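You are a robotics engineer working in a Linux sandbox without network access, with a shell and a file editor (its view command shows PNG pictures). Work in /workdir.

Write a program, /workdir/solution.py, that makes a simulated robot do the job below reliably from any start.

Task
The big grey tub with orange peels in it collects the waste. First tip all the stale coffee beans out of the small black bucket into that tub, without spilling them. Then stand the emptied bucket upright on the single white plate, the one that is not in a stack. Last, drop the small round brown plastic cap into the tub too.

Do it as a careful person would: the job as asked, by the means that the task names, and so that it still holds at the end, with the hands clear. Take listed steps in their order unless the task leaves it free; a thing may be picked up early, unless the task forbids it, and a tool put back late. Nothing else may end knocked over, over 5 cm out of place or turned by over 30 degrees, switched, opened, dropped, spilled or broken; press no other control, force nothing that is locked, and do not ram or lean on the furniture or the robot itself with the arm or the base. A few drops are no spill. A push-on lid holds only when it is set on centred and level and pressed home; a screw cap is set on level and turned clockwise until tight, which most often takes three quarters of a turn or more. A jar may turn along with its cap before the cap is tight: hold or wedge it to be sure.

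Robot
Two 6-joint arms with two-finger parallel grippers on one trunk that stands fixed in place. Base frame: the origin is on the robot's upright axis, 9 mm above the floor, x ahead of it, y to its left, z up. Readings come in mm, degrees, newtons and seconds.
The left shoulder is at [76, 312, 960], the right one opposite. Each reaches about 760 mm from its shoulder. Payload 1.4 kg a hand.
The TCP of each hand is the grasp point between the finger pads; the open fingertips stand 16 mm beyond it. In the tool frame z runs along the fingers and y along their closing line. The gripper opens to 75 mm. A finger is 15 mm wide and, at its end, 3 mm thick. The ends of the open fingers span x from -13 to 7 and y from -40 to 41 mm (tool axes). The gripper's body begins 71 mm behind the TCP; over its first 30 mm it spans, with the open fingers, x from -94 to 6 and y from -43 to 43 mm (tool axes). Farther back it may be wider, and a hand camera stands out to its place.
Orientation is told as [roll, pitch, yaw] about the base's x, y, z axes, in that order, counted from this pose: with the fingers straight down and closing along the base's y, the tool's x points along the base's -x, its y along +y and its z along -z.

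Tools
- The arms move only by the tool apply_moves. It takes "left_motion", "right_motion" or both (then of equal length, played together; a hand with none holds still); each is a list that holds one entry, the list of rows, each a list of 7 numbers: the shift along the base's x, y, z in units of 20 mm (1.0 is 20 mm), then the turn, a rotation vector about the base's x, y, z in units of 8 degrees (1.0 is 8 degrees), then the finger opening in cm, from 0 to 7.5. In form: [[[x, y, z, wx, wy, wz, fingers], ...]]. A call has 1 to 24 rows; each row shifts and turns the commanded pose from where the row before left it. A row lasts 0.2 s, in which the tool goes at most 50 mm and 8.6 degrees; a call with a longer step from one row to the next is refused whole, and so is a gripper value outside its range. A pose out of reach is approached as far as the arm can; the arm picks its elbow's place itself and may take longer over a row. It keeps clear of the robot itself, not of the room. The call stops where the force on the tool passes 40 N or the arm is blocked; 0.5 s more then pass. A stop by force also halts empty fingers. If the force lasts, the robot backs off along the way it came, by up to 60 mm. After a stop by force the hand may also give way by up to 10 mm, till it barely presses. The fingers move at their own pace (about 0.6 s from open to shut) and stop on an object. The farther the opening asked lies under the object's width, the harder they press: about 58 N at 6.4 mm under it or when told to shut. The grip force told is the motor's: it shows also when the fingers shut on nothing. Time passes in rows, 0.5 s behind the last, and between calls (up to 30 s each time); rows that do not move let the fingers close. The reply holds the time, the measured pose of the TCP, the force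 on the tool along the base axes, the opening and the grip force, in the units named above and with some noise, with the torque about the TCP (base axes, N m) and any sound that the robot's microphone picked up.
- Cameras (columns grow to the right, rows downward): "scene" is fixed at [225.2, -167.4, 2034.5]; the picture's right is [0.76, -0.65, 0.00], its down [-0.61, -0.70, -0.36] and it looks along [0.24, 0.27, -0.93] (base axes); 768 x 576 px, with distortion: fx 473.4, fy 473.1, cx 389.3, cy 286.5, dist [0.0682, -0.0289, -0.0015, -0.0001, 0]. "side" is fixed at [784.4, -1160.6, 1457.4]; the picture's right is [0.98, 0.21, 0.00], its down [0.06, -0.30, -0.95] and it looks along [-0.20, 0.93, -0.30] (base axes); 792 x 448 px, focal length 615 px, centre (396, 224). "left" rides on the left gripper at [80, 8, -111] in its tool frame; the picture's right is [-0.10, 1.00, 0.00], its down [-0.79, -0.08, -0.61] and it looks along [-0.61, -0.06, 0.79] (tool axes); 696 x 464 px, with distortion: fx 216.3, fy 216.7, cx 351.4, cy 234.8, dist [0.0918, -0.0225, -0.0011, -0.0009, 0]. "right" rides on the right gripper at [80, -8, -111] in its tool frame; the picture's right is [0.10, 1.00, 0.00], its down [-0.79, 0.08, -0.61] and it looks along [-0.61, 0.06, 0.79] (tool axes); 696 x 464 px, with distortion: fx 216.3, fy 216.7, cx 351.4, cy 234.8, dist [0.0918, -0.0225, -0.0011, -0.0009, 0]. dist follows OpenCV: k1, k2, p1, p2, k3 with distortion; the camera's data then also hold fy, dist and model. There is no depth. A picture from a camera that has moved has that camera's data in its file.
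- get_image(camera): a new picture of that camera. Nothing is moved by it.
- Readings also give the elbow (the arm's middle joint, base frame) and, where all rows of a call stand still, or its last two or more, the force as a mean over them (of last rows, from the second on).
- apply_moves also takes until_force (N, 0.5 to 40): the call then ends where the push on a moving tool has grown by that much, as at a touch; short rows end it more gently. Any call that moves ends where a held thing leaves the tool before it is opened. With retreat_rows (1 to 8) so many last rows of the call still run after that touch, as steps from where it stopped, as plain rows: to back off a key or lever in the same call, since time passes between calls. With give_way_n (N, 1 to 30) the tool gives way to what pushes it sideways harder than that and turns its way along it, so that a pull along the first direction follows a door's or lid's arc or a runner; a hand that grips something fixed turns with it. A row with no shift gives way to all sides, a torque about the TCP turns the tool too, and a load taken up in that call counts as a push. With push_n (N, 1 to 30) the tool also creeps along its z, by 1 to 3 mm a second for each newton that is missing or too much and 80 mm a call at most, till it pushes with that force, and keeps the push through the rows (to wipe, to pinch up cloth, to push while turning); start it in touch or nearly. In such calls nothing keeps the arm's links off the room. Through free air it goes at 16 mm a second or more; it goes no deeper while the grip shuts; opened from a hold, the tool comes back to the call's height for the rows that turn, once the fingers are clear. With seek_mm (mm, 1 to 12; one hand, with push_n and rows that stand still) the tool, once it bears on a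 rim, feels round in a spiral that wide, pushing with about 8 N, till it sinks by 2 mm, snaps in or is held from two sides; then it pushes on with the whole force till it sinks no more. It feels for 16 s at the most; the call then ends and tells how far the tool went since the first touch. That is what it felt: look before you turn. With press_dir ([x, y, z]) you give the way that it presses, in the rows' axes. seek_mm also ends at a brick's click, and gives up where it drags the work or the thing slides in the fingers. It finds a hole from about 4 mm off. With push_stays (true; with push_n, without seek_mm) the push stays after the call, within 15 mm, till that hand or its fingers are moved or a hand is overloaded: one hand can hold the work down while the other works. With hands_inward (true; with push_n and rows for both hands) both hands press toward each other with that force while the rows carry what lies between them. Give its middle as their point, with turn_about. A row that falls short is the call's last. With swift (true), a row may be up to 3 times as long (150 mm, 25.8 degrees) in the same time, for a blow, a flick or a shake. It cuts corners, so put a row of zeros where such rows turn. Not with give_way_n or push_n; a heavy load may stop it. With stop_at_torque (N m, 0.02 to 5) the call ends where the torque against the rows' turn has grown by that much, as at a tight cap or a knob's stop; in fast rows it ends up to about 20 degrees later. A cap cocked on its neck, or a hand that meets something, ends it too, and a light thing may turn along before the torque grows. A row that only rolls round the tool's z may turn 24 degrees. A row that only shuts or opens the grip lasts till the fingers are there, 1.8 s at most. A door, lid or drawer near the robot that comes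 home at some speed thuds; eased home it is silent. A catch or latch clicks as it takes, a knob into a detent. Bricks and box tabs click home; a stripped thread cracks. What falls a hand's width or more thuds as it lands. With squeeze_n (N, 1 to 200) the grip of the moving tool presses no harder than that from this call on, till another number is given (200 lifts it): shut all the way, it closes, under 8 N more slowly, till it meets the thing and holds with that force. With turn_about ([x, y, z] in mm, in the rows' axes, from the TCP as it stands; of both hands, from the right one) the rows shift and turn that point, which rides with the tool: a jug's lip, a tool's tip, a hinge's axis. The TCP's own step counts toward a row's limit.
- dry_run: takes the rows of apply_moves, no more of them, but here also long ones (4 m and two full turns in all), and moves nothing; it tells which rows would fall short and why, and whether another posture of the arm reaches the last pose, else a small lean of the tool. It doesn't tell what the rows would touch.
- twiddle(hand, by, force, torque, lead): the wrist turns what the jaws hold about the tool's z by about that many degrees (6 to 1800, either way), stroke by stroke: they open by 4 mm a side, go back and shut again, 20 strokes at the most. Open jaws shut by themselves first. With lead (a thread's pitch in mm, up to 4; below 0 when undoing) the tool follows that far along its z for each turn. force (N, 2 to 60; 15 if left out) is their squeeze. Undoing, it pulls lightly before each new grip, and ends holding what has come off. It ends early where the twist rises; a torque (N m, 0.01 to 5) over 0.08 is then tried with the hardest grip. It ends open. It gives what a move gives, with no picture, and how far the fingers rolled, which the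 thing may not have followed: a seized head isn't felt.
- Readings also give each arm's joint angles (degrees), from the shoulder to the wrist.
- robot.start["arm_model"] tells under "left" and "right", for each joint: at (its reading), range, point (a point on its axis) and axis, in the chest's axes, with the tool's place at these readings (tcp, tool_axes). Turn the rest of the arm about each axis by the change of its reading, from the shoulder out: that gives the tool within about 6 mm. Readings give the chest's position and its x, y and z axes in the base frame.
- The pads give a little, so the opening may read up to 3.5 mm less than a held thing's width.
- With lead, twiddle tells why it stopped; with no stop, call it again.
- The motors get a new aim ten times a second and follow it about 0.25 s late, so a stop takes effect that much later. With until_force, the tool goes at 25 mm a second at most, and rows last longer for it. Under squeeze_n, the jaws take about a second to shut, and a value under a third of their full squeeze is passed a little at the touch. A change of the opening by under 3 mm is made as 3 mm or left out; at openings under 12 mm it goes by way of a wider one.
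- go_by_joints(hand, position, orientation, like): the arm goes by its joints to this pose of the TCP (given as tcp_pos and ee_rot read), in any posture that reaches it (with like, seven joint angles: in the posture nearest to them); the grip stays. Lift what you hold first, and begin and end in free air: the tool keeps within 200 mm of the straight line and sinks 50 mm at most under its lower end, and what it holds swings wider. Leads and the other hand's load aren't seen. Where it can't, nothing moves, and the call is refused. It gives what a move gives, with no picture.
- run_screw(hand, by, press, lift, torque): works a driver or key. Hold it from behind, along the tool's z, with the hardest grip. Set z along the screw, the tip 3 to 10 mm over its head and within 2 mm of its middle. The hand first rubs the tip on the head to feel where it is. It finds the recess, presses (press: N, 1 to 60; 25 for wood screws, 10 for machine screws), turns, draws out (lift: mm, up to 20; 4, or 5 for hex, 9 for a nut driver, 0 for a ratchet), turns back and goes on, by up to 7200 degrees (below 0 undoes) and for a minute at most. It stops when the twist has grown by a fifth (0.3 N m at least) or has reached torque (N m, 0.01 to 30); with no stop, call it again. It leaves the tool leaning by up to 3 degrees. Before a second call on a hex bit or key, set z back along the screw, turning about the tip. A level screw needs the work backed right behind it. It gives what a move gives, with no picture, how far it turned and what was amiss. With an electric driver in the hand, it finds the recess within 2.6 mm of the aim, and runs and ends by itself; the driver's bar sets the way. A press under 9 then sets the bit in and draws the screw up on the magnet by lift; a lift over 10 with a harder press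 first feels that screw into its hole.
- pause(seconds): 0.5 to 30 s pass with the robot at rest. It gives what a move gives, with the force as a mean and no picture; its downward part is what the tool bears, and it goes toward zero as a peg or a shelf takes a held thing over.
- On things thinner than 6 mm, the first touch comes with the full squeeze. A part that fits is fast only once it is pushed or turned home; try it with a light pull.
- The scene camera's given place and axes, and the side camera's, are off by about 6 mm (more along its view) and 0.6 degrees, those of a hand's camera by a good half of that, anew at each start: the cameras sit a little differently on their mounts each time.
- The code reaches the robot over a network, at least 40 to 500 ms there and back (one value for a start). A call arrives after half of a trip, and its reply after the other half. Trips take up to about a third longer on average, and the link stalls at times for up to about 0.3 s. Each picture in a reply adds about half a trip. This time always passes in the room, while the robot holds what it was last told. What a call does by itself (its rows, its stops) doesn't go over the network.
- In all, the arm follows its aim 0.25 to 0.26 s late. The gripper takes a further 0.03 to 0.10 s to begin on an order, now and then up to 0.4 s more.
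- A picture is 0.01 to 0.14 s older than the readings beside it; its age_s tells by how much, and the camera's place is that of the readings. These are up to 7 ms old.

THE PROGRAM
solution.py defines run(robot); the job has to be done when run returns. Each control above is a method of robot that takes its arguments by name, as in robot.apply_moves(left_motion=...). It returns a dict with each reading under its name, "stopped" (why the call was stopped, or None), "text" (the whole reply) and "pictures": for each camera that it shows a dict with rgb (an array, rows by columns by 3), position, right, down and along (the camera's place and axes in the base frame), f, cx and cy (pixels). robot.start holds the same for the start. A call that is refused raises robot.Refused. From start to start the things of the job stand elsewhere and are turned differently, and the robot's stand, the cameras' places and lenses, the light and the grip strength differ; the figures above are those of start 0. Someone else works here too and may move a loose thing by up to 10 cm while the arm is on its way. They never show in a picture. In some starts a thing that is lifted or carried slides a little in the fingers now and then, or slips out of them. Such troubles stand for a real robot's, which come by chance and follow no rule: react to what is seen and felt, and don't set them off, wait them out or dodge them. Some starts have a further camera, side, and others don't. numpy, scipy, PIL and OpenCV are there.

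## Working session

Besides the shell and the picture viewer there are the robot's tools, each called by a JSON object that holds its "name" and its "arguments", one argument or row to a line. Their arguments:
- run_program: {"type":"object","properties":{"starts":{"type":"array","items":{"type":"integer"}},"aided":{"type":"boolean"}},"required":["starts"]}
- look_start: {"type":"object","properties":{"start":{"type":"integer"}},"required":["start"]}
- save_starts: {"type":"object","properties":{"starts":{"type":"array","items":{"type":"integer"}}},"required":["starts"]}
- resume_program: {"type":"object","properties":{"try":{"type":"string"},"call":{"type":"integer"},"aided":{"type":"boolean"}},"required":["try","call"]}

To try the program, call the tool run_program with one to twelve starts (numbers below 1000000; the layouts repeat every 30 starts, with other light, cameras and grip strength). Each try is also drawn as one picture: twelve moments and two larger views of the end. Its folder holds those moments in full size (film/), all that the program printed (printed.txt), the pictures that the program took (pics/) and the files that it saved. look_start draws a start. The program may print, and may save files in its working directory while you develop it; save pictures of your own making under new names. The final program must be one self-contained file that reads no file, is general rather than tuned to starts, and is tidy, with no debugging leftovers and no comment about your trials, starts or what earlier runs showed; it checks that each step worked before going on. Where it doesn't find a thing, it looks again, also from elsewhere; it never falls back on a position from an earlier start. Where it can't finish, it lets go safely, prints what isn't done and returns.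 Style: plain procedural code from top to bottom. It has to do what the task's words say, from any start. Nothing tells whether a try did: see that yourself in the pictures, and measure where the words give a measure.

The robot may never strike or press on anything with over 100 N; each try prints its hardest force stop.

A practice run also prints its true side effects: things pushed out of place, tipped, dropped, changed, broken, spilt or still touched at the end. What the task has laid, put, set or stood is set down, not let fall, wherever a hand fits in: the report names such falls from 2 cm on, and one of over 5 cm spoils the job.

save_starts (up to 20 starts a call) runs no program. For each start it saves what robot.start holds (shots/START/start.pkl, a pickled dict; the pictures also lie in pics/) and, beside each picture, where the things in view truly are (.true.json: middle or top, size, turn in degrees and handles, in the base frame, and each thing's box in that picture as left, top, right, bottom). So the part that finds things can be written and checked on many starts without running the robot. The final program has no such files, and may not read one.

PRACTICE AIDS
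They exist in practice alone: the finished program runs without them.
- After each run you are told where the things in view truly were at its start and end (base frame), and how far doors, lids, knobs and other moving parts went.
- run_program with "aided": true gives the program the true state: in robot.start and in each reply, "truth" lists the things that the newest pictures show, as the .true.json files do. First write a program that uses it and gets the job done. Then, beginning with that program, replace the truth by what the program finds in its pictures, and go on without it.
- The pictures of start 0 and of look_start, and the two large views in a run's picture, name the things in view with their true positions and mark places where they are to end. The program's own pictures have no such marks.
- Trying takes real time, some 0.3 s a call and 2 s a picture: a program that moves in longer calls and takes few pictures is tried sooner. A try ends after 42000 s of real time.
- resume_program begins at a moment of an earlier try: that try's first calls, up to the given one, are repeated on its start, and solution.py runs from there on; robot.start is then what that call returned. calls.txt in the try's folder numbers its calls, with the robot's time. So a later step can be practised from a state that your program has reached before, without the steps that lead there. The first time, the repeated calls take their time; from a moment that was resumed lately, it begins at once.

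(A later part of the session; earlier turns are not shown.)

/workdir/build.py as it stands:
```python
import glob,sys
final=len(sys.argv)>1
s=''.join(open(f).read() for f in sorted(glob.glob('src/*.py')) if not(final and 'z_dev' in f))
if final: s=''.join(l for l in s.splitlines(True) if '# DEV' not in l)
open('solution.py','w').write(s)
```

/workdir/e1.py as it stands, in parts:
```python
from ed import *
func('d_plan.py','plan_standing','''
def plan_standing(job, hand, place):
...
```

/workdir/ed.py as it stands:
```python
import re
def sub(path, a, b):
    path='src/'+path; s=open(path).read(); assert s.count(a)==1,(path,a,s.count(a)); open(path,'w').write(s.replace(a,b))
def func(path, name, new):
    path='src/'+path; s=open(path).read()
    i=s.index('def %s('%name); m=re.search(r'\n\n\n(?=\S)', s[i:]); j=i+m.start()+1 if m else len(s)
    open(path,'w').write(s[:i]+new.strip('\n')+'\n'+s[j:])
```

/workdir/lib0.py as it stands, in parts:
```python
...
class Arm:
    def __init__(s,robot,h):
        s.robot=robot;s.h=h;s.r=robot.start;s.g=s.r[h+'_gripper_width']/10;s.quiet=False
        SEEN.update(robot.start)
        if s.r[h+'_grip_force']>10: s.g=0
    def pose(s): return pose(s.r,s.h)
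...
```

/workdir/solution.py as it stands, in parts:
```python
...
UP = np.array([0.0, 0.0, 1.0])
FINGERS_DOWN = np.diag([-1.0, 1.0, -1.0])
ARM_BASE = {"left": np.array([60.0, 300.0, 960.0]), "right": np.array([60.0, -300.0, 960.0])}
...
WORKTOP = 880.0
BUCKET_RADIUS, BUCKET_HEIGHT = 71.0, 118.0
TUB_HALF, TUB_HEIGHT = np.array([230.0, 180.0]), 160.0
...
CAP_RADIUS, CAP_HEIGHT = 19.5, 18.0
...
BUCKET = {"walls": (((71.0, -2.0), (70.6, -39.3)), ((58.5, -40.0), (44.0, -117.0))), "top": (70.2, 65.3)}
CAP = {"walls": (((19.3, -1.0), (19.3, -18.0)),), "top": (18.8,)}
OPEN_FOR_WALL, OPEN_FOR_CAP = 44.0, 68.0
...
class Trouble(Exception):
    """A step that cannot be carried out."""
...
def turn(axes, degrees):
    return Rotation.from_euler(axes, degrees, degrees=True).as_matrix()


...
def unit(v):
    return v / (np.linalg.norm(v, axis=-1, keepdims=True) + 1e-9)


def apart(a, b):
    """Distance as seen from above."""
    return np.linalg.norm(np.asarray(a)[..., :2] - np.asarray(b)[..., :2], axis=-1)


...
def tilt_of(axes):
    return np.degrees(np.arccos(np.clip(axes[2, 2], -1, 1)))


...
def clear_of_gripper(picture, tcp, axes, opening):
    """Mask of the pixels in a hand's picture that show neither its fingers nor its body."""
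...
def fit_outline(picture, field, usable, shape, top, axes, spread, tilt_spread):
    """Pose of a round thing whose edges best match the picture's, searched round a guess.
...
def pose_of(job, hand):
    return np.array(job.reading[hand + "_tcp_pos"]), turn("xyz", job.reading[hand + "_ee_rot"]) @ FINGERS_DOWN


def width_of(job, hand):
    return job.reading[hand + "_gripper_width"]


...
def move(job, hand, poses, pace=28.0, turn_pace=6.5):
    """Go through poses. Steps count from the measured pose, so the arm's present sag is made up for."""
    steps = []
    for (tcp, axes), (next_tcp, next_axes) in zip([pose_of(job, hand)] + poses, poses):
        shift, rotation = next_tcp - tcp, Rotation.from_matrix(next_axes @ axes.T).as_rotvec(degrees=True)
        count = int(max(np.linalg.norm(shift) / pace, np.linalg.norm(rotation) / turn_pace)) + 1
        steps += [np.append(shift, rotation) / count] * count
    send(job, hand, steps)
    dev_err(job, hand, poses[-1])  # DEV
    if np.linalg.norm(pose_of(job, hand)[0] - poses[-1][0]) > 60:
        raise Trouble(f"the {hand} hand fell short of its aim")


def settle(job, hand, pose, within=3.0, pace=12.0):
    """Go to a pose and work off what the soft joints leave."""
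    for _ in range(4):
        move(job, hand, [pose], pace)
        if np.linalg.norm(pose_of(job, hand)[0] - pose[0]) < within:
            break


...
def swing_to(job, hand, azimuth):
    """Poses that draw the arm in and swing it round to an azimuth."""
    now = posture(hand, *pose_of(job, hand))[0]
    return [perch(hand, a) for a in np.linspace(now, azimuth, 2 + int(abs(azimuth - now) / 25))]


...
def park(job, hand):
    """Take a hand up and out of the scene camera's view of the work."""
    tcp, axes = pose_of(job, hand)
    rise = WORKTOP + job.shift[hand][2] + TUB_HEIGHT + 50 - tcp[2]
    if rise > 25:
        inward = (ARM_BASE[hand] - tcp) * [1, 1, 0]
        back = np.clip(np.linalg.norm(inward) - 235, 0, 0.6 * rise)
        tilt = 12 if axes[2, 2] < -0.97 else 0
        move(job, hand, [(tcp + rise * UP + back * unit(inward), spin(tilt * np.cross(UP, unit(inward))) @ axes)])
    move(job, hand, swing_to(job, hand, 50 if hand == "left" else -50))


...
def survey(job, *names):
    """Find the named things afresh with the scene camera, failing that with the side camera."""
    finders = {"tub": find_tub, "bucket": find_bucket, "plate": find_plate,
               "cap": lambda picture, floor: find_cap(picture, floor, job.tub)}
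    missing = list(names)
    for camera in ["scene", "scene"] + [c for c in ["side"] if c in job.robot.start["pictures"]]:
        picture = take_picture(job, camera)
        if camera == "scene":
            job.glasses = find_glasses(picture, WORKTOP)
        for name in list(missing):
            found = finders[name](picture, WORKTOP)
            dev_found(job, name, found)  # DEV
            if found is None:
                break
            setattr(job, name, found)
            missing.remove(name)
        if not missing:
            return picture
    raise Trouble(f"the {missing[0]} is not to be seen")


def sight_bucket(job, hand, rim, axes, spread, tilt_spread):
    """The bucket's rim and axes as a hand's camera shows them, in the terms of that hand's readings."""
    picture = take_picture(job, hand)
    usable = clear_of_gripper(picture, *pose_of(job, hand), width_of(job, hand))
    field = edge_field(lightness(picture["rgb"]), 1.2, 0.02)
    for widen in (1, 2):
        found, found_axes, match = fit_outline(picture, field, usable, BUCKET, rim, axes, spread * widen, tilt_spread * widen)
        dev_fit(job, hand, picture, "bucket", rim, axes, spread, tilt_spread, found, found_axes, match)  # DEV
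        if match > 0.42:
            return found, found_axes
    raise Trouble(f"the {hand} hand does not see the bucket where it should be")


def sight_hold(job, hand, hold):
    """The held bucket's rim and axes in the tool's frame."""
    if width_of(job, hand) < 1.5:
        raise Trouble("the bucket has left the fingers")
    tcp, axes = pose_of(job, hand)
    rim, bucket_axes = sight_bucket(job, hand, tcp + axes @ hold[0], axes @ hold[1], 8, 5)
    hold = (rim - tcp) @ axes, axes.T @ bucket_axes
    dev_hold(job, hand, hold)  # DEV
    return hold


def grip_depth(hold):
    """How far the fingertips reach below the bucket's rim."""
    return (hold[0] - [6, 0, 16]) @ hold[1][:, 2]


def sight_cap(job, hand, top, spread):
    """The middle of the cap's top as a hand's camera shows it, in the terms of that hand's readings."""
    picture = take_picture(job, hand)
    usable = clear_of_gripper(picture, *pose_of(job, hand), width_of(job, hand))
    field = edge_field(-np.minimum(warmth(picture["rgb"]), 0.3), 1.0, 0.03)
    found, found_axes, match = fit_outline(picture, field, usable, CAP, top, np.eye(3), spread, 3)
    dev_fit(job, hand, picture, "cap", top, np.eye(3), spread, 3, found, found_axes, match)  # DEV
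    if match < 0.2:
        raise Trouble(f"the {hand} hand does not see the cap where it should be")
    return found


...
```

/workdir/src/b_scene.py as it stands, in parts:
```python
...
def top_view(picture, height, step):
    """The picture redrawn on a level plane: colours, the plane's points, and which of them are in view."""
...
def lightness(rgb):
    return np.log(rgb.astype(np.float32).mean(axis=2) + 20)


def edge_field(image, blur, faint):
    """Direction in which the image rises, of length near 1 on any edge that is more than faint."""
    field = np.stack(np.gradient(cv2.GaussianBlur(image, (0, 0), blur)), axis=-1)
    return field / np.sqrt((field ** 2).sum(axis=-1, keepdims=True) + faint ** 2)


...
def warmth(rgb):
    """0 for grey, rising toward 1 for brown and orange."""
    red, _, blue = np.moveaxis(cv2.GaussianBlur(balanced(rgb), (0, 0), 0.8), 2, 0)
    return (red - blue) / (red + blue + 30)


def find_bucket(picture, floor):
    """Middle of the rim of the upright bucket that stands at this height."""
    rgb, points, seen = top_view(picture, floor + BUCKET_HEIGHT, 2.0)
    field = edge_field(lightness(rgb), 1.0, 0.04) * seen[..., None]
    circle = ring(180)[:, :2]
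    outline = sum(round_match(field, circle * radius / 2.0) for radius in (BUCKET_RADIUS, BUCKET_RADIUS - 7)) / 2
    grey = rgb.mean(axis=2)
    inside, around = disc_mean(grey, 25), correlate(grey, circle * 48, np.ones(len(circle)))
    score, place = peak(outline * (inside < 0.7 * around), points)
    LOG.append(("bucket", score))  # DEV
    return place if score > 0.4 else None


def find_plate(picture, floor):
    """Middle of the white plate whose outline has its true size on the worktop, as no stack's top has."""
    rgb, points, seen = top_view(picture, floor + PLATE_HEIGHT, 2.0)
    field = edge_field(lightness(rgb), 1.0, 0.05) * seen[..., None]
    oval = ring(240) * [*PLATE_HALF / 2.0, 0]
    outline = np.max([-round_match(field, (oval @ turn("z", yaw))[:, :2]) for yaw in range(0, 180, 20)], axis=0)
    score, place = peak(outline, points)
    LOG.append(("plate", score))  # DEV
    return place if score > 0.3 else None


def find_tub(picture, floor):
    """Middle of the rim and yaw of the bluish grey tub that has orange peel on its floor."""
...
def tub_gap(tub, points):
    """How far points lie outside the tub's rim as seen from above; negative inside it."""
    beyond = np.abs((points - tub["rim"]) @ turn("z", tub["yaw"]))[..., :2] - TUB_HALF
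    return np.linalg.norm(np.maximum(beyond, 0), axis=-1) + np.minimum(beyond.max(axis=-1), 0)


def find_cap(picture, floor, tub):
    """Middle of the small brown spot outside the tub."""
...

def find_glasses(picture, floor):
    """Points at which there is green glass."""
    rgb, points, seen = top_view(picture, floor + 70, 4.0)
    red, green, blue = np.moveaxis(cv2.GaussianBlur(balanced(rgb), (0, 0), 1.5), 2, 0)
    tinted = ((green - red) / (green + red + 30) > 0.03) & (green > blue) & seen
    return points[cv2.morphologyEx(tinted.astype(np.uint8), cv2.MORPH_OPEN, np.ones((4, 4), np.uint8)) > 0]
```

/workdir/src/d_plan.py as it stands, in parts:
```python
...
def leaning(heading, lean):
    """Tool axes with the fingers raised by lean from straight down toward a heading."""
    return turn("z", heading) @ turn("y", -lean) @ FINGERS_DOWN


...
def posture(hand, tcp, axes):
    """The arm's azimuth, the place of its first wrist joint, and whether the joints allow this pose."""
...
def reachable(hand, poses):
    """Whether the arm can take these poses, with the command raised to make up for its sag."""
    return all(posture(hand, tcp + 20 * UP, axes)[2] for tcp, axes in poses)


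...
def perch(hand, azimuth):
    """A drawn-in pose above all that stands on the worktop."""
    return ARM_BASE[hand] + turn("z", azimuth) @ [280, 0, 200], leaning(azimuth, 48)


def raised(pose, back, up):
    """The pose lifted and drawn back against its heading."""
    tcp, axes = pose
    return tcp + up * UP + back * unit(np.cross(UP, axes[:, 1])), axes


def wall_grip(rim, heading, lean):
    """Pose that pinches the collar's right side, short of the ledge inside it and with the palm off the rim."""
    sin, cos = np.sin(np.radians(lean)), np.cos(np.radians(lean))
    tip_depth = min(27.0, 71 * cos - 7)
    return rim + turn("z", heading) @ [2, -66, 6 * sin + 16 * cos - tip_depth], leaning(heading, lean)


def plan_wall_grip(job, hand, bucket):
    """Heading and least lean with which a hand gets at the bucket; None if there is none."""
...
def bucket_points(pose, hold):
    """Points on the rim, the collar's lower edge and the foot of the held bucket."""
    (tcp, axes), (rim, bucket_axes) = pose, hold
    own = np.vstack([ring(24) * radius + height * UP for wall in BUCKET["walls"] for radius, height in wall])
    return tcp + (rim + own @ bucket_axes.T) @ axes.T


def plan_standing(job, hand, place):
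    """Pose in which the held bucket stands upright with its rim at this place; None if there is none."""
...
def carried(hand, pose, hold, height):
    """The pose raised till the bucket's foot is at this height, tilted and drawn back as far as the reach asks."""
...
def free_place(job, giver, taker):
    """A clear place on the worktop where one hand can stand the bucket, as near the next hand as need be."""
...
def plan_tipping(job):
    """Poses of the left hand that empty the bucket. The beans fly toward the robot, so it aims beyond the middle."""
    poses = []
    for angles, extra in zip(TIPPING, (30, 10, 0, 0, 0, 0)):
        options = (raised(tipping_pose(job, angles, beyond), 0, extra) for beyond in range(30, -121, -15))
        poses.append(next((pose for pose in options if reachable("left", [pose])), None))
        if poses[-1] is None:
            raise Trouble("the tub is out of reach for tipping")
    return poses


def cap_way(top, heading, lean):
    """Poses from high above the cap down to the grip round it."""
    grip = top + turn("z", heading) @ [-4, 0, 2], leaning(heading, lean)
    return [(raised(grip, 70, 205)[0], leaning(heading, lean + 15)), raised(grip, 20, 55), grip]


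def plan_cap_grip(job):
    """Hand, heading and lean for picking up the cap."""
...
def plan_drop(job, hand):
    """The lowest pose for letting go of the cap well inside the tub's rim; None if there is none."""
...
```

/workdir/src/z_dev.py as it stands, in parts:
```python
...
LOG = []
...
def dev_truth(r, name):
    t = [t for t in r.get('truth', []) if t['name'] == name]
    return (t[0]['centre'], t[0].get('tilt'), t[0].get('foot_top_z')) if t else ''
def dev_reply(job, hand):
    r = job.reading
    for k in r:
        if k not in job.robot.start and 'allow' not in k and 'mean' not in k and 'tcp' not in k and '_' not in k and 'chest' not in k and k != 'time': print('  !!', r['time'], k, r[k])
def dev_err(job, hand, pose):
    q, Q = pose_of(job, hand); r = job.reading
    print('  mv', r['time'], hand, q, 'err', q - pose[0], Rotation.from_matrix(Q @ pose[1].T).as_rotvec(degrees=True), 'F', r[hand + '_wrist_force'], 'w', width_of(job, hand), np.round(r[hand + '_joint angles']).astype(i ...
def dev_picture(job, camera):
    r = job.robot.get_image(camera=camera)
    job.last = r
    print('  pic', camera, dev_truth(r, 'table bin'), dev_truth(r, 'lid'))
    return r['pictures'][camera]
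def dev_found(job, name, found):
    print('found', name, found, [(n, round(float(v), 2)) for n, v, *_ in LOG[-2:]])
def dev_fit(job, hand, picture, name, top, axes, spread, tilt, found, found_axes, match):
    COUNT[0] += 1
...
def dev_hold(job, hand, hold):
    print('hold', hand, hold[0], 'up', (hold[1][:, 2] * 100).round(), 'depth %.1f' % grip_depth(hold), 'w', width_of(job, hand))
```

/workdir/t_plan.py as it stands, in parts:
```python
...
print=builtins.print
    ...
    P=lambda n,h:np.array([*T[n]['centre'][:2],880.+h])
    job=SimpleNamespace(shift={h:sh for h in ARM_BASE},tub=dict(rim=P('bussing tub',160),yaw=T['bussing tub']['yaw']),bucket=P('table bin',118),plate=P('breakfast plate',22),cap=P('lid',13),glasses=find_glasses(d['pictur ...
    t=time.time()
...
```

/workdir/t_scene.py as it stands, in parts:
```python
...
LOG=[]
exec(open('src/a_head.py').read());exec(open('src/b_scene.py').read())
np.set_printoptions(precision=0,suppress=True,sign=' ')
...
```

```bash
cd /workdir && cat > e2.py <<'E'
from ed import *
sub('d_plan.py','range(30, -121, -15)','range(30, -181, -15)')
func('b_scene.py','peak','''
def peak(score, points, near=None):
    """The best score and its place, within the distance that a thing may have been moved from near."""
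    if near is not None:
        score = score * (apart(points, near) < 135)
    cell = np.unravel_index(np.argmax(score), score.shape)
    return float(score[cell]), points[cell]
''')
sub('b_scene.py','def find_bucket(picture, floor):','def find_bucket(picture, floor, near=None):')
sub('b_scene.py','peak(outline * (inside < 0.7 * around), points)','peak(outline * (inside < 0.7 * around), points, near)')
sub('b_scene.py','def find_plate(picture, floor):','def find_plate(picture, floor, near=None):')
sub('b_scene.py','''    score, place = peak(outline, points)
    LOG.append(("plate"''','''    score, place = peak(outline, points, near)
    LOG.append(("plate"''')
sub('b_scene.py','def find_glasses(','''def speckled_area(picture, tub):
    """Square millimetres of the tub's floor that are covered by small dark specks."""
    rgb, points, seen = top_view(picture, WORKTOP + 5, 2.0)
    specks = cv2.morphologyEx(cv2.GaussianBlur(lightness(rgb), (0, 0), 0.8), cv2.MORPH_BLACKHAT, np.ones((15, 15)))
    peel = cv2.dilate(((warmth(rgb) > 0.4) & (rgb[..., 0] > 100)).astype(np.uint8), np.ones((9, 9), np.uint8))
    return 4.0 * np.sum((specks > 0.2) & (peel == 0) & (tub_gap(tub, points) < -75) & seen)


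def find_glasses(''')
E
python3 e2.py
cat > src/e_move.py <<'E'


# ---------------------------------------------------------------- moving

def pose_of(job, hand):
    return np.array(job.reading[hand + "_tcp_pos"]), turn("xyz", job.reading[hand + "_ee_rot"]) @ FINGERS_DOWN


def width_of(job, hand):
    return job.reading[hand + "_gripper_width"]


def send(job, hand, steps, **options):
    """Play steps of shift and turn, up to the first that is out of reach; a call that is stopped is a trouble."""
    rows = [[*map(float, step[:3] / 20), *map(float, step[3:] / 8), job.opening[hand] / 10] for step in steps]
    for first in range(0, len(rows), 24):
        job.reading = job.robot.apply_moves(**{hand + "_motion": [rows[first:first + 24]]}, **options)
        dev_reply(job, hand)  # DEV
        if job.reading["stopped"]:
            raise Trouble(job.reading["stopped"])
        if "out of reach" in job.reading["text"]:
            break


def move(job, hand, poses, pace=28.0, turn_pace=6.5):
    """Go through poses. Steps count from the measured pose, so the arm's present sag is made up for."""
    steps = []
    for (tcp, axes), (next_tcp, next_axes) in zip([pose_of(job, hand)] + poses, poses):
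        shift, rotation = next_tcp - tcp, Rotation.from_matrix(next_axes @ axes.T).as_rotvec(degrees=True)
        count = int(max(np.linalg.norm(shift) / pace, np.linalg.norm(rotation) / turn_pace)) + 1
        steps += [np.append(shift, rotation) / count] * count
    send(job, hand, steps)
    dev_err(job, hand, poses[-1])  # DEV
    if np.linalg.norm(pose_of(job, hand)[0] - poses[-1][0]) > 60:
        raise Trouble(f"the {hand} hand fell short of its aim")


def settle(job, hand, pose, within=3.0, pace=12.0):
    """Go to a pose and work off what the soft joints leave."""
    for _ in range(5):
        move(job, hand, [pose], pace, 4)
        if np.linalg.norm(pose_of(job, hand)[0] - pose[0]) < within:
            break


def set_fingers(job, hand, opening, **options):
    job.opening[hand] = opening
    send(job, hand, [np.zeros(6)], **options)
    print("  fingers", hand, opening, width_of(job, hand), job.reading[hand + "_grip_force"], pose_of(job, hand)[0])  # DEV


def sink(job, hand, depth):
    """Lower the command by this much; returns how far the hand followed."""
    before = pose_of(job, hand)[0][2]
    send(job, hand, [np.append(-depth / 2 * UP, np.zeros(3))] * 2)
    return before - pose_of(job, hand)[0][2]


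def swing_to(job, hand, azimuth):
    """Poses that draw the arm in and swing it round to an azimuth."""
    now = posture(hand, *pose_of(job, hand))[0]
    return [perch(hand, a) for a in np.linspace(now, azimuth, 2 + int(abs(azimuth - now) / 25))]


def reach_out(job, hand, pose):
    move(job, hand, swing_to(job, hand, posture(hand, *pose)[0]) + [pose])


def park(job, hand):
    """Take a hand up and out of the scene camera's view of the work."""
    tcp, axes = pose_of(job, hand)
    azimuth = 50 if hand == "left" else -50
    if np.linalg.norm(tcp - perch(hand, azimuth)[0]) < 30:
        return
    stretch = max(apart(tcp, ARM_BASE[hand]) - 245, 0)
    rise = WORKTOP + job.shift[hand][2] + TUB_HEIGHT + 0.25 * stretch - tcp[2]
    if rise > 25:
        inward = unit((ARM_BASE[hand] - tcp) * [1, 1, 0])
        move(job, hand, [(tcp + rise * UP + min(stretch, 0.6 * rise) * inward, axes)], 20)
    move(job, hand, swing_to(job, hand, azimuth))


# ---------------------------------------------------------------- looking

def take_picture(job, camera):
    return dev_picture(job, camera)  # DEV
    return job.robot.get_image(camera=camera)["pictures"][camera]


def note_things(job, picture, names):
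    """Note where a picture shows the named things; returns the names of those that it does not show."""
    finders = {"tub": lambda: find_tub(picture, WORKTOP), "bucket": lambda: find_bucket(picture, WORKTOP),
               "plate": lambda: find_plate(picture, WORKTOP, job.plate),
               "cap": lambda: job.tub and find_cap(picture, WORKTOP, job.tub)}
    missing = []
    for name in names:
        found = finders[name]()
        dev_found(job, name, found)  # DEV
        if found is None:
            missing.append(name)
        else:
            setattr(job, name, found)
    return missing


def survey(job, needed, others=()):
    """Find things afresh from above, and needed ones that are hidden there with the other cameras."""
    picture = take_picture(job, "scene")
    job.glasses = find_glasses(picture, WORKTOP)
    missing = [name for name in note_things(job, picture, [*needed, *others]) if name in needed]
    for camera in ("scene", "side", "right", "left"):
        if missing and camera in job.robot.start["pictures"]:
            if camera in ARM_BASE:
                reach_out(job, camera, lookout(camera))
            missing = note_things(job, take_picture(job, camera), missing)
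            if camera in ARM_BASE:
                park(job, camera)
    if missing:
        raise Trouble(f"the {missing[0]} is not to be seen")
    return picture


def sight_bucket(job, hand, rim, axes, spread, tilt_spread):
    """The bucket's rim and axes as a hand's camera shows them, in the terms of that hand's readings."""
    picture = take_picture(job, hand)
    usable = clear_of_gripper(picture, *pose_of(job, hand), width_of(job, hand))
    field = edge_field(lightness(picture["rgb"]), 1.2, 0.02)
    best_match, best = 0.36, None
    for widen in (1, 2, 3):
        found, found_axes, match = fit_outline(picture, field, usable, BUCKET, rim, axes, spread * widen, tilt_spread * widen)
        dev_fit(job, hand, picture, "bucket", rim, axes, spread, tilt_spread, found, found_axes, match)  # DEV
        if match > best_match:
            best_match, best = match + 0.03, (found, found_axes)
        if match > 0.58:
            break
    if best is None:
        raise Trouble(f"the {hand} hand does not see the bucket where it should be")
    return best


def sight_hold(job, hand):
    """Note the held bucket's rim and axes in the tool's frame; returns how far the fingertips reach below the rim."""
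    if width_of(job, hand) < 1.5:
        raise Trouble("the bucket has left the fingers")
    tcp, axes = pose_of(job, hand)
    rim, bucket_axes = sight_bucket(job, hand, tcp + axes @ job.hold[0], axes @ job.hold[1], 8, 5)
    job.hold = (rim - tcp) @ axes, axes.T @ bucket_axes
    dev_hold(job, hand, job.hold)  # DEV
    return (job.hold[0] - [6, 0, 16]) @ job.hold[1][:, 2]


def sight_cap(job, hand, top, spread):
    """The middle of the cap's top as a hand's camera shows it, in the terms of that hand's readings."""
    picture = take_picture(job, hand)
    usable = clear_of_gripper(picture, *pose_of(job, hand), width_of(job, hand))
    field = edge_field(-np.minimum(warmth(picture["rgb"]), 0.3), 1.0, 0.03)
    found, found_axes, match = fit_outline(picture, field, usable, CAP, top, np.eye(3), spread, 3)
    dev_fit(job, hand, picture, "cap", top, np.eye(3), spread, 3, found, found_axes, match)  # DEV
    if match < 0.2:
        raise Trouble(f"the {hand} hand does not see the cap where it should be")
    return found
E
cat > src/f_job.py <<'E'


# ---------------------------------------------------------------- handling the bucket

def check_hold(job, hand):
    if sight_hold(job, hand) < 12:
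        raise Trouble("the bucket has slid to the fingertips")


def pick_bucket(job, hand):
    """Pinch the bucket's wall and lift it a little."""
    plan = plan_wall_grip(job, hand, job.bucket)
    if plan is None:
        raise Trouble(f"the {hand} hand does not get at the bucket")
    print("plan", hand, plan)  # DEV
    rim, axes = job.bucket + job.shift[hand], np.eye(3)
    job.opening[hand] = OPEN_FOR_WALL
    reach_out(job, hand, raised(wall_grip(rim, *plan), 80, 125))
    for spread, back, up, within in ((22, 25, 55, 8), (10, 0, 10, 6), (6, 0, 0, 2.5)):
        expected = rim
        rim, axes = sight_bucket(job, hand, rim, axes, spread, 3.5)
        if apart(rim, expected) > 12 + 1.3 * spread:
            raise Trouble("the bucket is no longer where it was")
        settle(job, hand, raised(wall_grip(rim, *plan), back, up), within, 15)
    job.shift[hand] = rim - job.bucket
    set_fingers(job, hand, 0, squeeze_n=200)
    if not 1.5 < width_of(job, hand) < 16:
        raise Trouble("the fingers do not shut cleanly on the bucket's wall")
    tcp, tool = pose_of(job, hand)
    job.holder, job.hold = hand, ((rim - tcp) @ tool, tool.T @ axes)
    settle(job, hand, carried(hand, (tcp, tool), job.hold, rim[2] - BUCKET_HEIGHT + 25), 10, 8)
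    check_hold(job, hand)


def hover(job, hand, place):
    """Carry the bucket at its present height to above a place, then down to just over it."""
    pose = plan_standing(job, hand, place)
    if pose is None:
        raise Trouble(f"the {hand} hand does not reach the bucket's place")
    low = place[2] + job.shift[hand][2] - BUCKET_HEIGHT + 40
    high = max(bucket_points(pose_of(job, hand), job.hold)[:, 2].min(), low + 10)
    way = [carried(hand, pose, job.hold, height) for height in np.arange(high, low, -60)]
    move(job, hand, [carried(hand, pose_of(job, hand), job.hold, high)] + way, 18, 4)
    settle(job, hand, carried(hand, pose, job.hold, low), 6)


def stand_bucket(job, hand, place):
    """Lower the hovering bucket till it bears, let go and draw back."""
    pose = plan_standing(job, hand, place)
    if pose is None:
        raise Trouble(f"the {hand} hand does not reach the bucket's place")
    move(job, hand, [raised(pose, 0, 20)], 8, 3)
    move(job, hand, [raised(pose, 0, 8)], 6, 3)
    stalls = 0
    for _ in range(16):
        stalls = stalls + 1 if sink(job, hand, 5) < 2 else 0
        print("   down", stalls, pose_of(job, hand)[0] - pose[0], job.reading[hand + "_wrist_force"], dev_truth(job.reading, "table bin"))  # DEV
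        # Well above the expected height, a short stall is only the joints' friction.
        if stalls >= (2 if pose_of(job, hand)[0][2] < pose[0][2] + 8 else 5):
            break
    sink(job, hand, -4 * stalls)
    set_fingers(job, hand, 34)
    job.holder = None
    pose = pose_of(job, hand)
    move(job, hand, [raised(pose, 22, 60), raised(pose, 85, 135)], 15)
    park(job, hand)


def set_aside(job, hand, taker):
    """Stand the held bucket on the worktop, within reach of the hand that takes it next."""
    place = free_place(job, hand, taker)
    hover(job, hand, place)
    stand_bucket(job, hand, place)


def fetch_bucket(job, hand):
    """Pick up the bucket; where it stands too far off for a deep pinch, the other hand first brings it nearer."""
    other = "right" if hand == "left" else "left"
    lean, other_lean = ((plan_wall_grip(job, h, job.bucket) or (0, 90))[1] for h in (hand, other))
    if lean > 64 and other_lean < lean - 5:
        pick_bucket(job, other)
        set_aside(job, other, hand)
        survey(job, ["bucket"], ["plate", "cap"])
    pick_bucket(job, hand)


# ---------------------------------------------------------------- the job

def tip_beans(job):
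    before = speckled_area(survey(job, ["tub", "bucket", "plate", "cap"]), job.tub)
    print("specks", before)  # DEV
    fetch_bucket(job, "left")
    height = job.tub["rim"][2] + job.shift["left"][2] + 40
    start = pose_of(job, "left")
    move(job, "left", [carried("left", start, job.hold, h) for h in (height - 110, height - 55, height)], 20, 4)
    check_hold(job, "left")
    note_things(job, take_picture(job, "scene"), ["tub"])
    poses = plan_tipping(job)
    move(job, "left", poses[:1], 20, 4)
    check_hold(job, "left")
    poses = plan_tipping(job)
    for pose in poses[1:]:
        move(job, "left", [pose], 10, 2.5)
    send(job, "left", [np.append(jog * UP, np.zeros(3)) for jog in (20, -20, 20, -20, 20, -20, 0, 0, 0)])
    sight_hold(job, "left")
    print("tilt", tilt_of(pose_of(job, "left")[1] @ job.hold[1]))  # DEV
    move(job, "left", poses[-2::-1], 20, 5)
    sight_hold(job, "left")
    note_things(job, take_picture(job, "scene"), ["plate", "cap"])
    set_aside(job, "left", "right")
    after = speckled_area(survey(job, ["tub"]), job.tub)
    print("specks", after)  # DEV


def bucket_to_plate(job):
    survey(job, ["bucket", "plate"], ["cap"])
    fetch_bucket(job, "right")
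    place = np.append(job.plate[:2], WORKTOP + BUCKET_HEIGHT + 6)
    hover(job, "right", place)
    sight_hold(job, "right")
    picture = take_picture(job, "scene")
    note_things(job, picture, ["plate"])
    tcp, axes = pose_of(job, "right")
    rim = tcp + axes @ job.hold[0] - job.shift["right"]
    print("hover rim", rim, find_bucket(picture, rim[2] - BUCKET_HEIGHT, rim), LOG[-1])  # DEV
    stand_bucket(job, "right", place)


def drop_cap(job):
    survey(job, ["cap"], ["bucket", "plate"])
    hand, heading, lean = plan_cap_grip(job)
    print("cap plan", hand, heading, lean)  # DEV
    top = np.append(job.cap[:2], WORKTOP + CAP_HEIGHT) + job.shift[hand]
    job.opening[hand] = OPEN_FOR_CAP
    way = cap_way(top, heading, lean)
    reach_out(job, hand, way[0])
    settle(job, hand, way[1], 8, 20)
    top = sight_cap(job, hand, top, 12)
    settle(job, hand, raised(cap_way(top, heading, lean)[2], 0, 22))
    top = sight_cap(job, hand, top, 6)
    way = cap_way(top, heading, lean)
    settle(job, hand, way[2])
    sight_cap(job, hand, top, 6)  # DEV
    set_fingers(job, hand, 0, squeeze_n=20)
    move(job, hand, way[1::-1], 20)
    take_picture(job, hand)  # DEV
    pose = plan_drop(job, hand)
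    above = raised(pose, 40, max(70, job.tub["rim"][2] + job.shift[hand][2] + 70 - pose[0][2]))
    move(job, hand, [above, pose], 22)
    set_fingers(job, hand, OPEN_FOR_CAP)
    take_picture(job, hand)  # DEV
    move(job, hand, [above])
    park(job, hand)
    take_picture(job, "scene")  # DEV


def clear_hands(job):
    """Stand a held bucket down, open both hands and take them out of the way."""
    if job.holder and width_of(job, job.holder) > 1.5:
        set_aside(job, job.holder, job.holder)
    job.holder = None
    for hand in ARM_BASE:
        if job.opening[hand] < 30:
            set_fingers(job, hand, max(OPEN_FOR_WALL, min(width_of(job, hand) + 25, 75)))
        park(job, hand)


def run(robot):
    job = SimpleNamespace(robot=robot, reading=robot.start, holder=None, hold=None,
                          tub=None, bucket=None, plate=None, cap=None, glasses=None,
                          opening={hand: OPEN_FOR_WALL for hand in ARM_BASE},
                          shift={hand: np.zeros(3) for hand in ARM_BASE})
    steps = [(tip_beans, "the beans are not in the tub"), (bucket_to_plate, "the bucket is not on the plate"),
             (drop_cap, "the cap is not in the tub")]
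    setbacks = 0
    while steps and setbacks < 4:
        try:
            clear_hands(job)
            steps[0][0](job)
            steps.pop(0)
            setbacks = 0
        except Trouble as trouble:
            print("Setback:", trouble)
            setbacks += 1
    if steps:
        print("Not done:", "; ".join(text for _, text in steps))
E
cat > e3.py <<'E'
from ed import *
sub('d_plan.py','def raised(','''def lookout(hand):
    """A high pose from which a hand's camera overlooks the worktop."""
    azimuth = -25 if hand == "left" else 25
    return ARM_BASE[hand] + turn("z", azimuth) @ [400, 0, 280], leaning(azimuth, 50)


def raised(''')
sub('z_dev.py',"'depth %.1f' % grip_depth(hold)","'depth %.1f' % ((hold[0] - [6, 0, 16]) @ hold[1][:, 2])")
sub('z_dev.py',"def dev_err(","""    if any(w in r['text'] for w in ('sound', 'heard', 'microphone')): print('  snd', r['time'], [l for l in r['text'].splitlines() if any(w in l for w in ('sound', 'heard', 'microphone'))])
def dev_err(""")
E
python3 e3.py && python3 build.py && python3 t_plan.py | tail -8; python3 -c "
from solution import *
import builtins
builtins.print(reachable('left',[lookout('left')]))"
```

```text
21  L -27 54 ->R 50 [-53. -38.] plate 0 tip [0, 0, 29, 29, 29, 29] -67 True [0, 0, 8] cap left -33 20 [-75.  -5.  30.] 0.0
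22 66 pre R63 [-34.  -8.] L -43 60 ->R 54 [-12. -30.] plate 0 tip [-134, -149, -74, -14, 14, -14] -30 True [0, 0, 26] cap left -32 35 [-30.   2.  11.] 0.1
23  L -29 54 ->R 50 [-78. -76.] plate 0 tip [-14, -14, 29, 29, 29, 29] -67 True [0, 0, 0] cap left -21 20 [-29.  -8. -48.] 0.1
24  L -40 54 ->R 50 [-38. -15.] plate 0 tip [0, -14, 29, 29, 29, 29] -67 True [0, 0, 17] cap left -30 20 [-90.  -7.  30.] 0.0
25 63 pre R66 [-70.   4.] L -32 54 ->R 50 [-11. -33.] plate 0 tip [29, 29, 29, 29, 29, 29] -68 True [0, 0, 17] cap left -16 25 [-30.  -2. -47.] 0.0
26  L -35 57 ->R 50 [-12. -17.] plate 0 tip [-44, -59, 14, 29, 29, 29] -69 True [0, 0, 17] cap left -23 30 [-120.   10.   30.] 0.1
27  L -55 54 ->R 45 [0. 0.] plate 0 tip [29, 29, 29, 29, 29, 29] -68 True [0, 0, 26] cap left -48 25 [-30.   2. -47.] 0.0
28  L -47 54 ->R 50 [0. 0.] plate 0 tip [-14, -14, 29, 29, 29, 29] -68 True [0, 0, 26] cap left -34 20 [-30.  -2. -48.] 0.0
FalseTraceback (most recent call last):
  File "/workdir/t_plan.py", line 15, in <module>
    grip('right',pr);fp=free_place(job,'right','left');pre='%s pre R%d %s'%(pl and pl[1],pr[1],(fp-job.bucket)[:2].round());job.bucket=fp;pl=plan_wall_grip(job,'left',fp)
    ~~~~^^^^^^^^^^^^
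  File "/workdir/t_plan.py", line 12, in grip
    rim=job.bucket+job.shift[h];g=wall_grip(rim,*pl);job.hold=((rim-g[0])@g[1],g[1].T);return g
                                  ~~~~~~~~~^^^^^^^^^
TypeError: Value after * must be an iterable, not NoneType
```

{"name": "run_program", "arguments": {
  "starts": [0,10],
  "aided": true
}}

```text
start 0: the program ran to its end; ended at 282 s after 142 calls; force stops 0; side effects: spice jar/cap on the floor; picture: runs/008_start0/film.png
truly, at the start (base frame, mm): table bin middle [611.0, 59.0, 930.0], turned 104.0 degrees; bussing tub middle [620.0, 341.0, 951.0], turned 179.0 degrees; breakfast plate middle [512.0, -237.0, 882.0], turned 86.0 degrees; lid middle [436.0, 53.0, 880.0], turned 89.0 degrees; squeezed orange peel middle [525.0, 352.0, 889.0], turned -101.0 degrees; clean bench fourth drawer middle [541.0, -572.0, 738.0], slid to 0.0 (shut 0.0, open 350.0); water-spotted glass middle [694.0, -288.0, 915.0], turned 89.0 degrees; clean bench third drawer middle [548.0, -22.0, 738.0], slid to 0.0 (shut 0.0, open 350.0); juice glass middle [696.0, -198.0, 915.0], turned 89.0 degrees; glass polisher switch middle [666.0, -534.0, 930.0], turned to -11.0 degrees (shut -11.0, open 11.0); squeezed orange peel middle [619.0, 321.0, 889.0], turned -141.0 degrees; clean bench second drawer middle [555.0, 528.0, 738.0], slid to 0.0 (shut 0.0, open 350.0)
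truly, at the end (base frame, mm): table bin middle [525.0, -237.0, 938.0], turned 15.0 degrees; bussing tub middle [620.0, 341.0, 951.0], turned 179.0 degrees; breakfast plate middle [512.0, -237.0, 882.0], turned 86.0 degrees; lid middle [369.0, 339.0, 0.0], turned 153.0 degrees; squeezed orange peel middle [525.0, 352.0, 889.0], turned -101.0 degrees
truly, parts that move: clean bench fourth drawer slides from 0 (shut) to 350 (open) mm: 0 at the start, 0 to 0 on the way, 0 at the end; clean bench third drawer slides from 0 (shut) to 350 (open) mm: 0 at the start, 0 to 0 on the way, 0 at the end; glass polisher switch turns from -11 (shut) to 11 (open) degrees: -11 at the start, -11 to -11 on the way, -11 at the end; clean bench second drawer slides from 0 (shut) to 350 (open) mm: 0 at the start, 0 to 0 on the way, 0 at the end; eighth double wall unit light button slides from 0 (shut) to 2 (open) mm: -0 at the start, -0 to -0 on the way, -0 at the end; polisher brush turns from 0 (shut) to 360 (open) degrees: 0 at the start, 0 to 0 on the way, 0 at the end
Setback: stopped in row 8 (left hand): the held thing left the tool; the commanded pose is now the measured one
Setback: the left hand fell short of its aim
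Setback: the cap is not to be seen
Setback: the cap is not to be seen
Setback: the cap is not to be seen
Not done: the cap is not in the tub

start 10: the program ran to its end; ended at 176 s after 96 calls; force stops 0; side effects: none; picture: runs/008_start10/film.png
truly, at the start (base frame, mm): table bin middle [589.0, -2.0, 938.0], turned 91.0 degrees; bussing tub middle [524.0, 274.0, 959.0], turned -177.0 degrees; breakfast plate middle [458.0, -309.0, 891.0], turned 19.0 degrees; lid middle [439.0, -6.0, 888.0], turned 91.0 degrees; squeezed orange peel middle [429.0, 280.0, 898.0], turned -97.0 degrees; clean bench third drawer middle [553.0, -59.0, 747.0], slid to 0.0 (shut 0.0, open 350.0); squeezed orange peel middle [525.0, 254.0, 898.0], turned -137.0 degrees; water-spotted glass middle [709.0, -319.0, 924.0], turned 91.0 degrees; juice glass middle [707.0, -229.0, 924.0], turned 91.0 degrees; clean bench second drawer middle [540.0, 491.0, 747.0], slid to 0.0 (shut 0.0, open 350.0); clean bench fourth drawer middle [566.0, -609.0, 747.0], slid to 0.0 (shut 0.0, open 350.0); squeezed orange peel middle [619.0, 289.0, 898.0], turned -177.0 degrees
truly, at the end (base frame, mm): table bin middle [468.0, -305.0, 947.0], turned 52.0 degrees; bussing tub middle [524.0, 274.0, 959.0], turned -177.0 degrees; breakfast plate middle [458.0, -309.0, 891.0], turned 19.0 degrees; lid middle [477.0, 235.0, 898.0], turned 58.0 degrees; squeezed orange peel middle [428.0, 280.0, 898.0], turned -97.0 degrees
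truly, parts that move: clean bench third drawer slides from 0 (shut) to 350 (open) mm: 0 at the start, 0 to 0 on the way, 0 at the end; clean bench second drawer slides from 0 (shut) to 350 (open) mm: 0 at the start, 0 to 0 on the way, 0 at the end; clean bench fourth drawer slides from 0 (shut) to 350 (open) mm: 0 at the start, 0 to 0 on the way, 0 at the end; polisher brush turns from 0 (shut) to 360 (open) degrees: 0 at the start, 0 to 0 on the way, 0 at the end; glass polisher switch turns from -11 (shut) to 11 (open) degrees: -11 at the start, -11 to -11 on the way, -11 at the end
```

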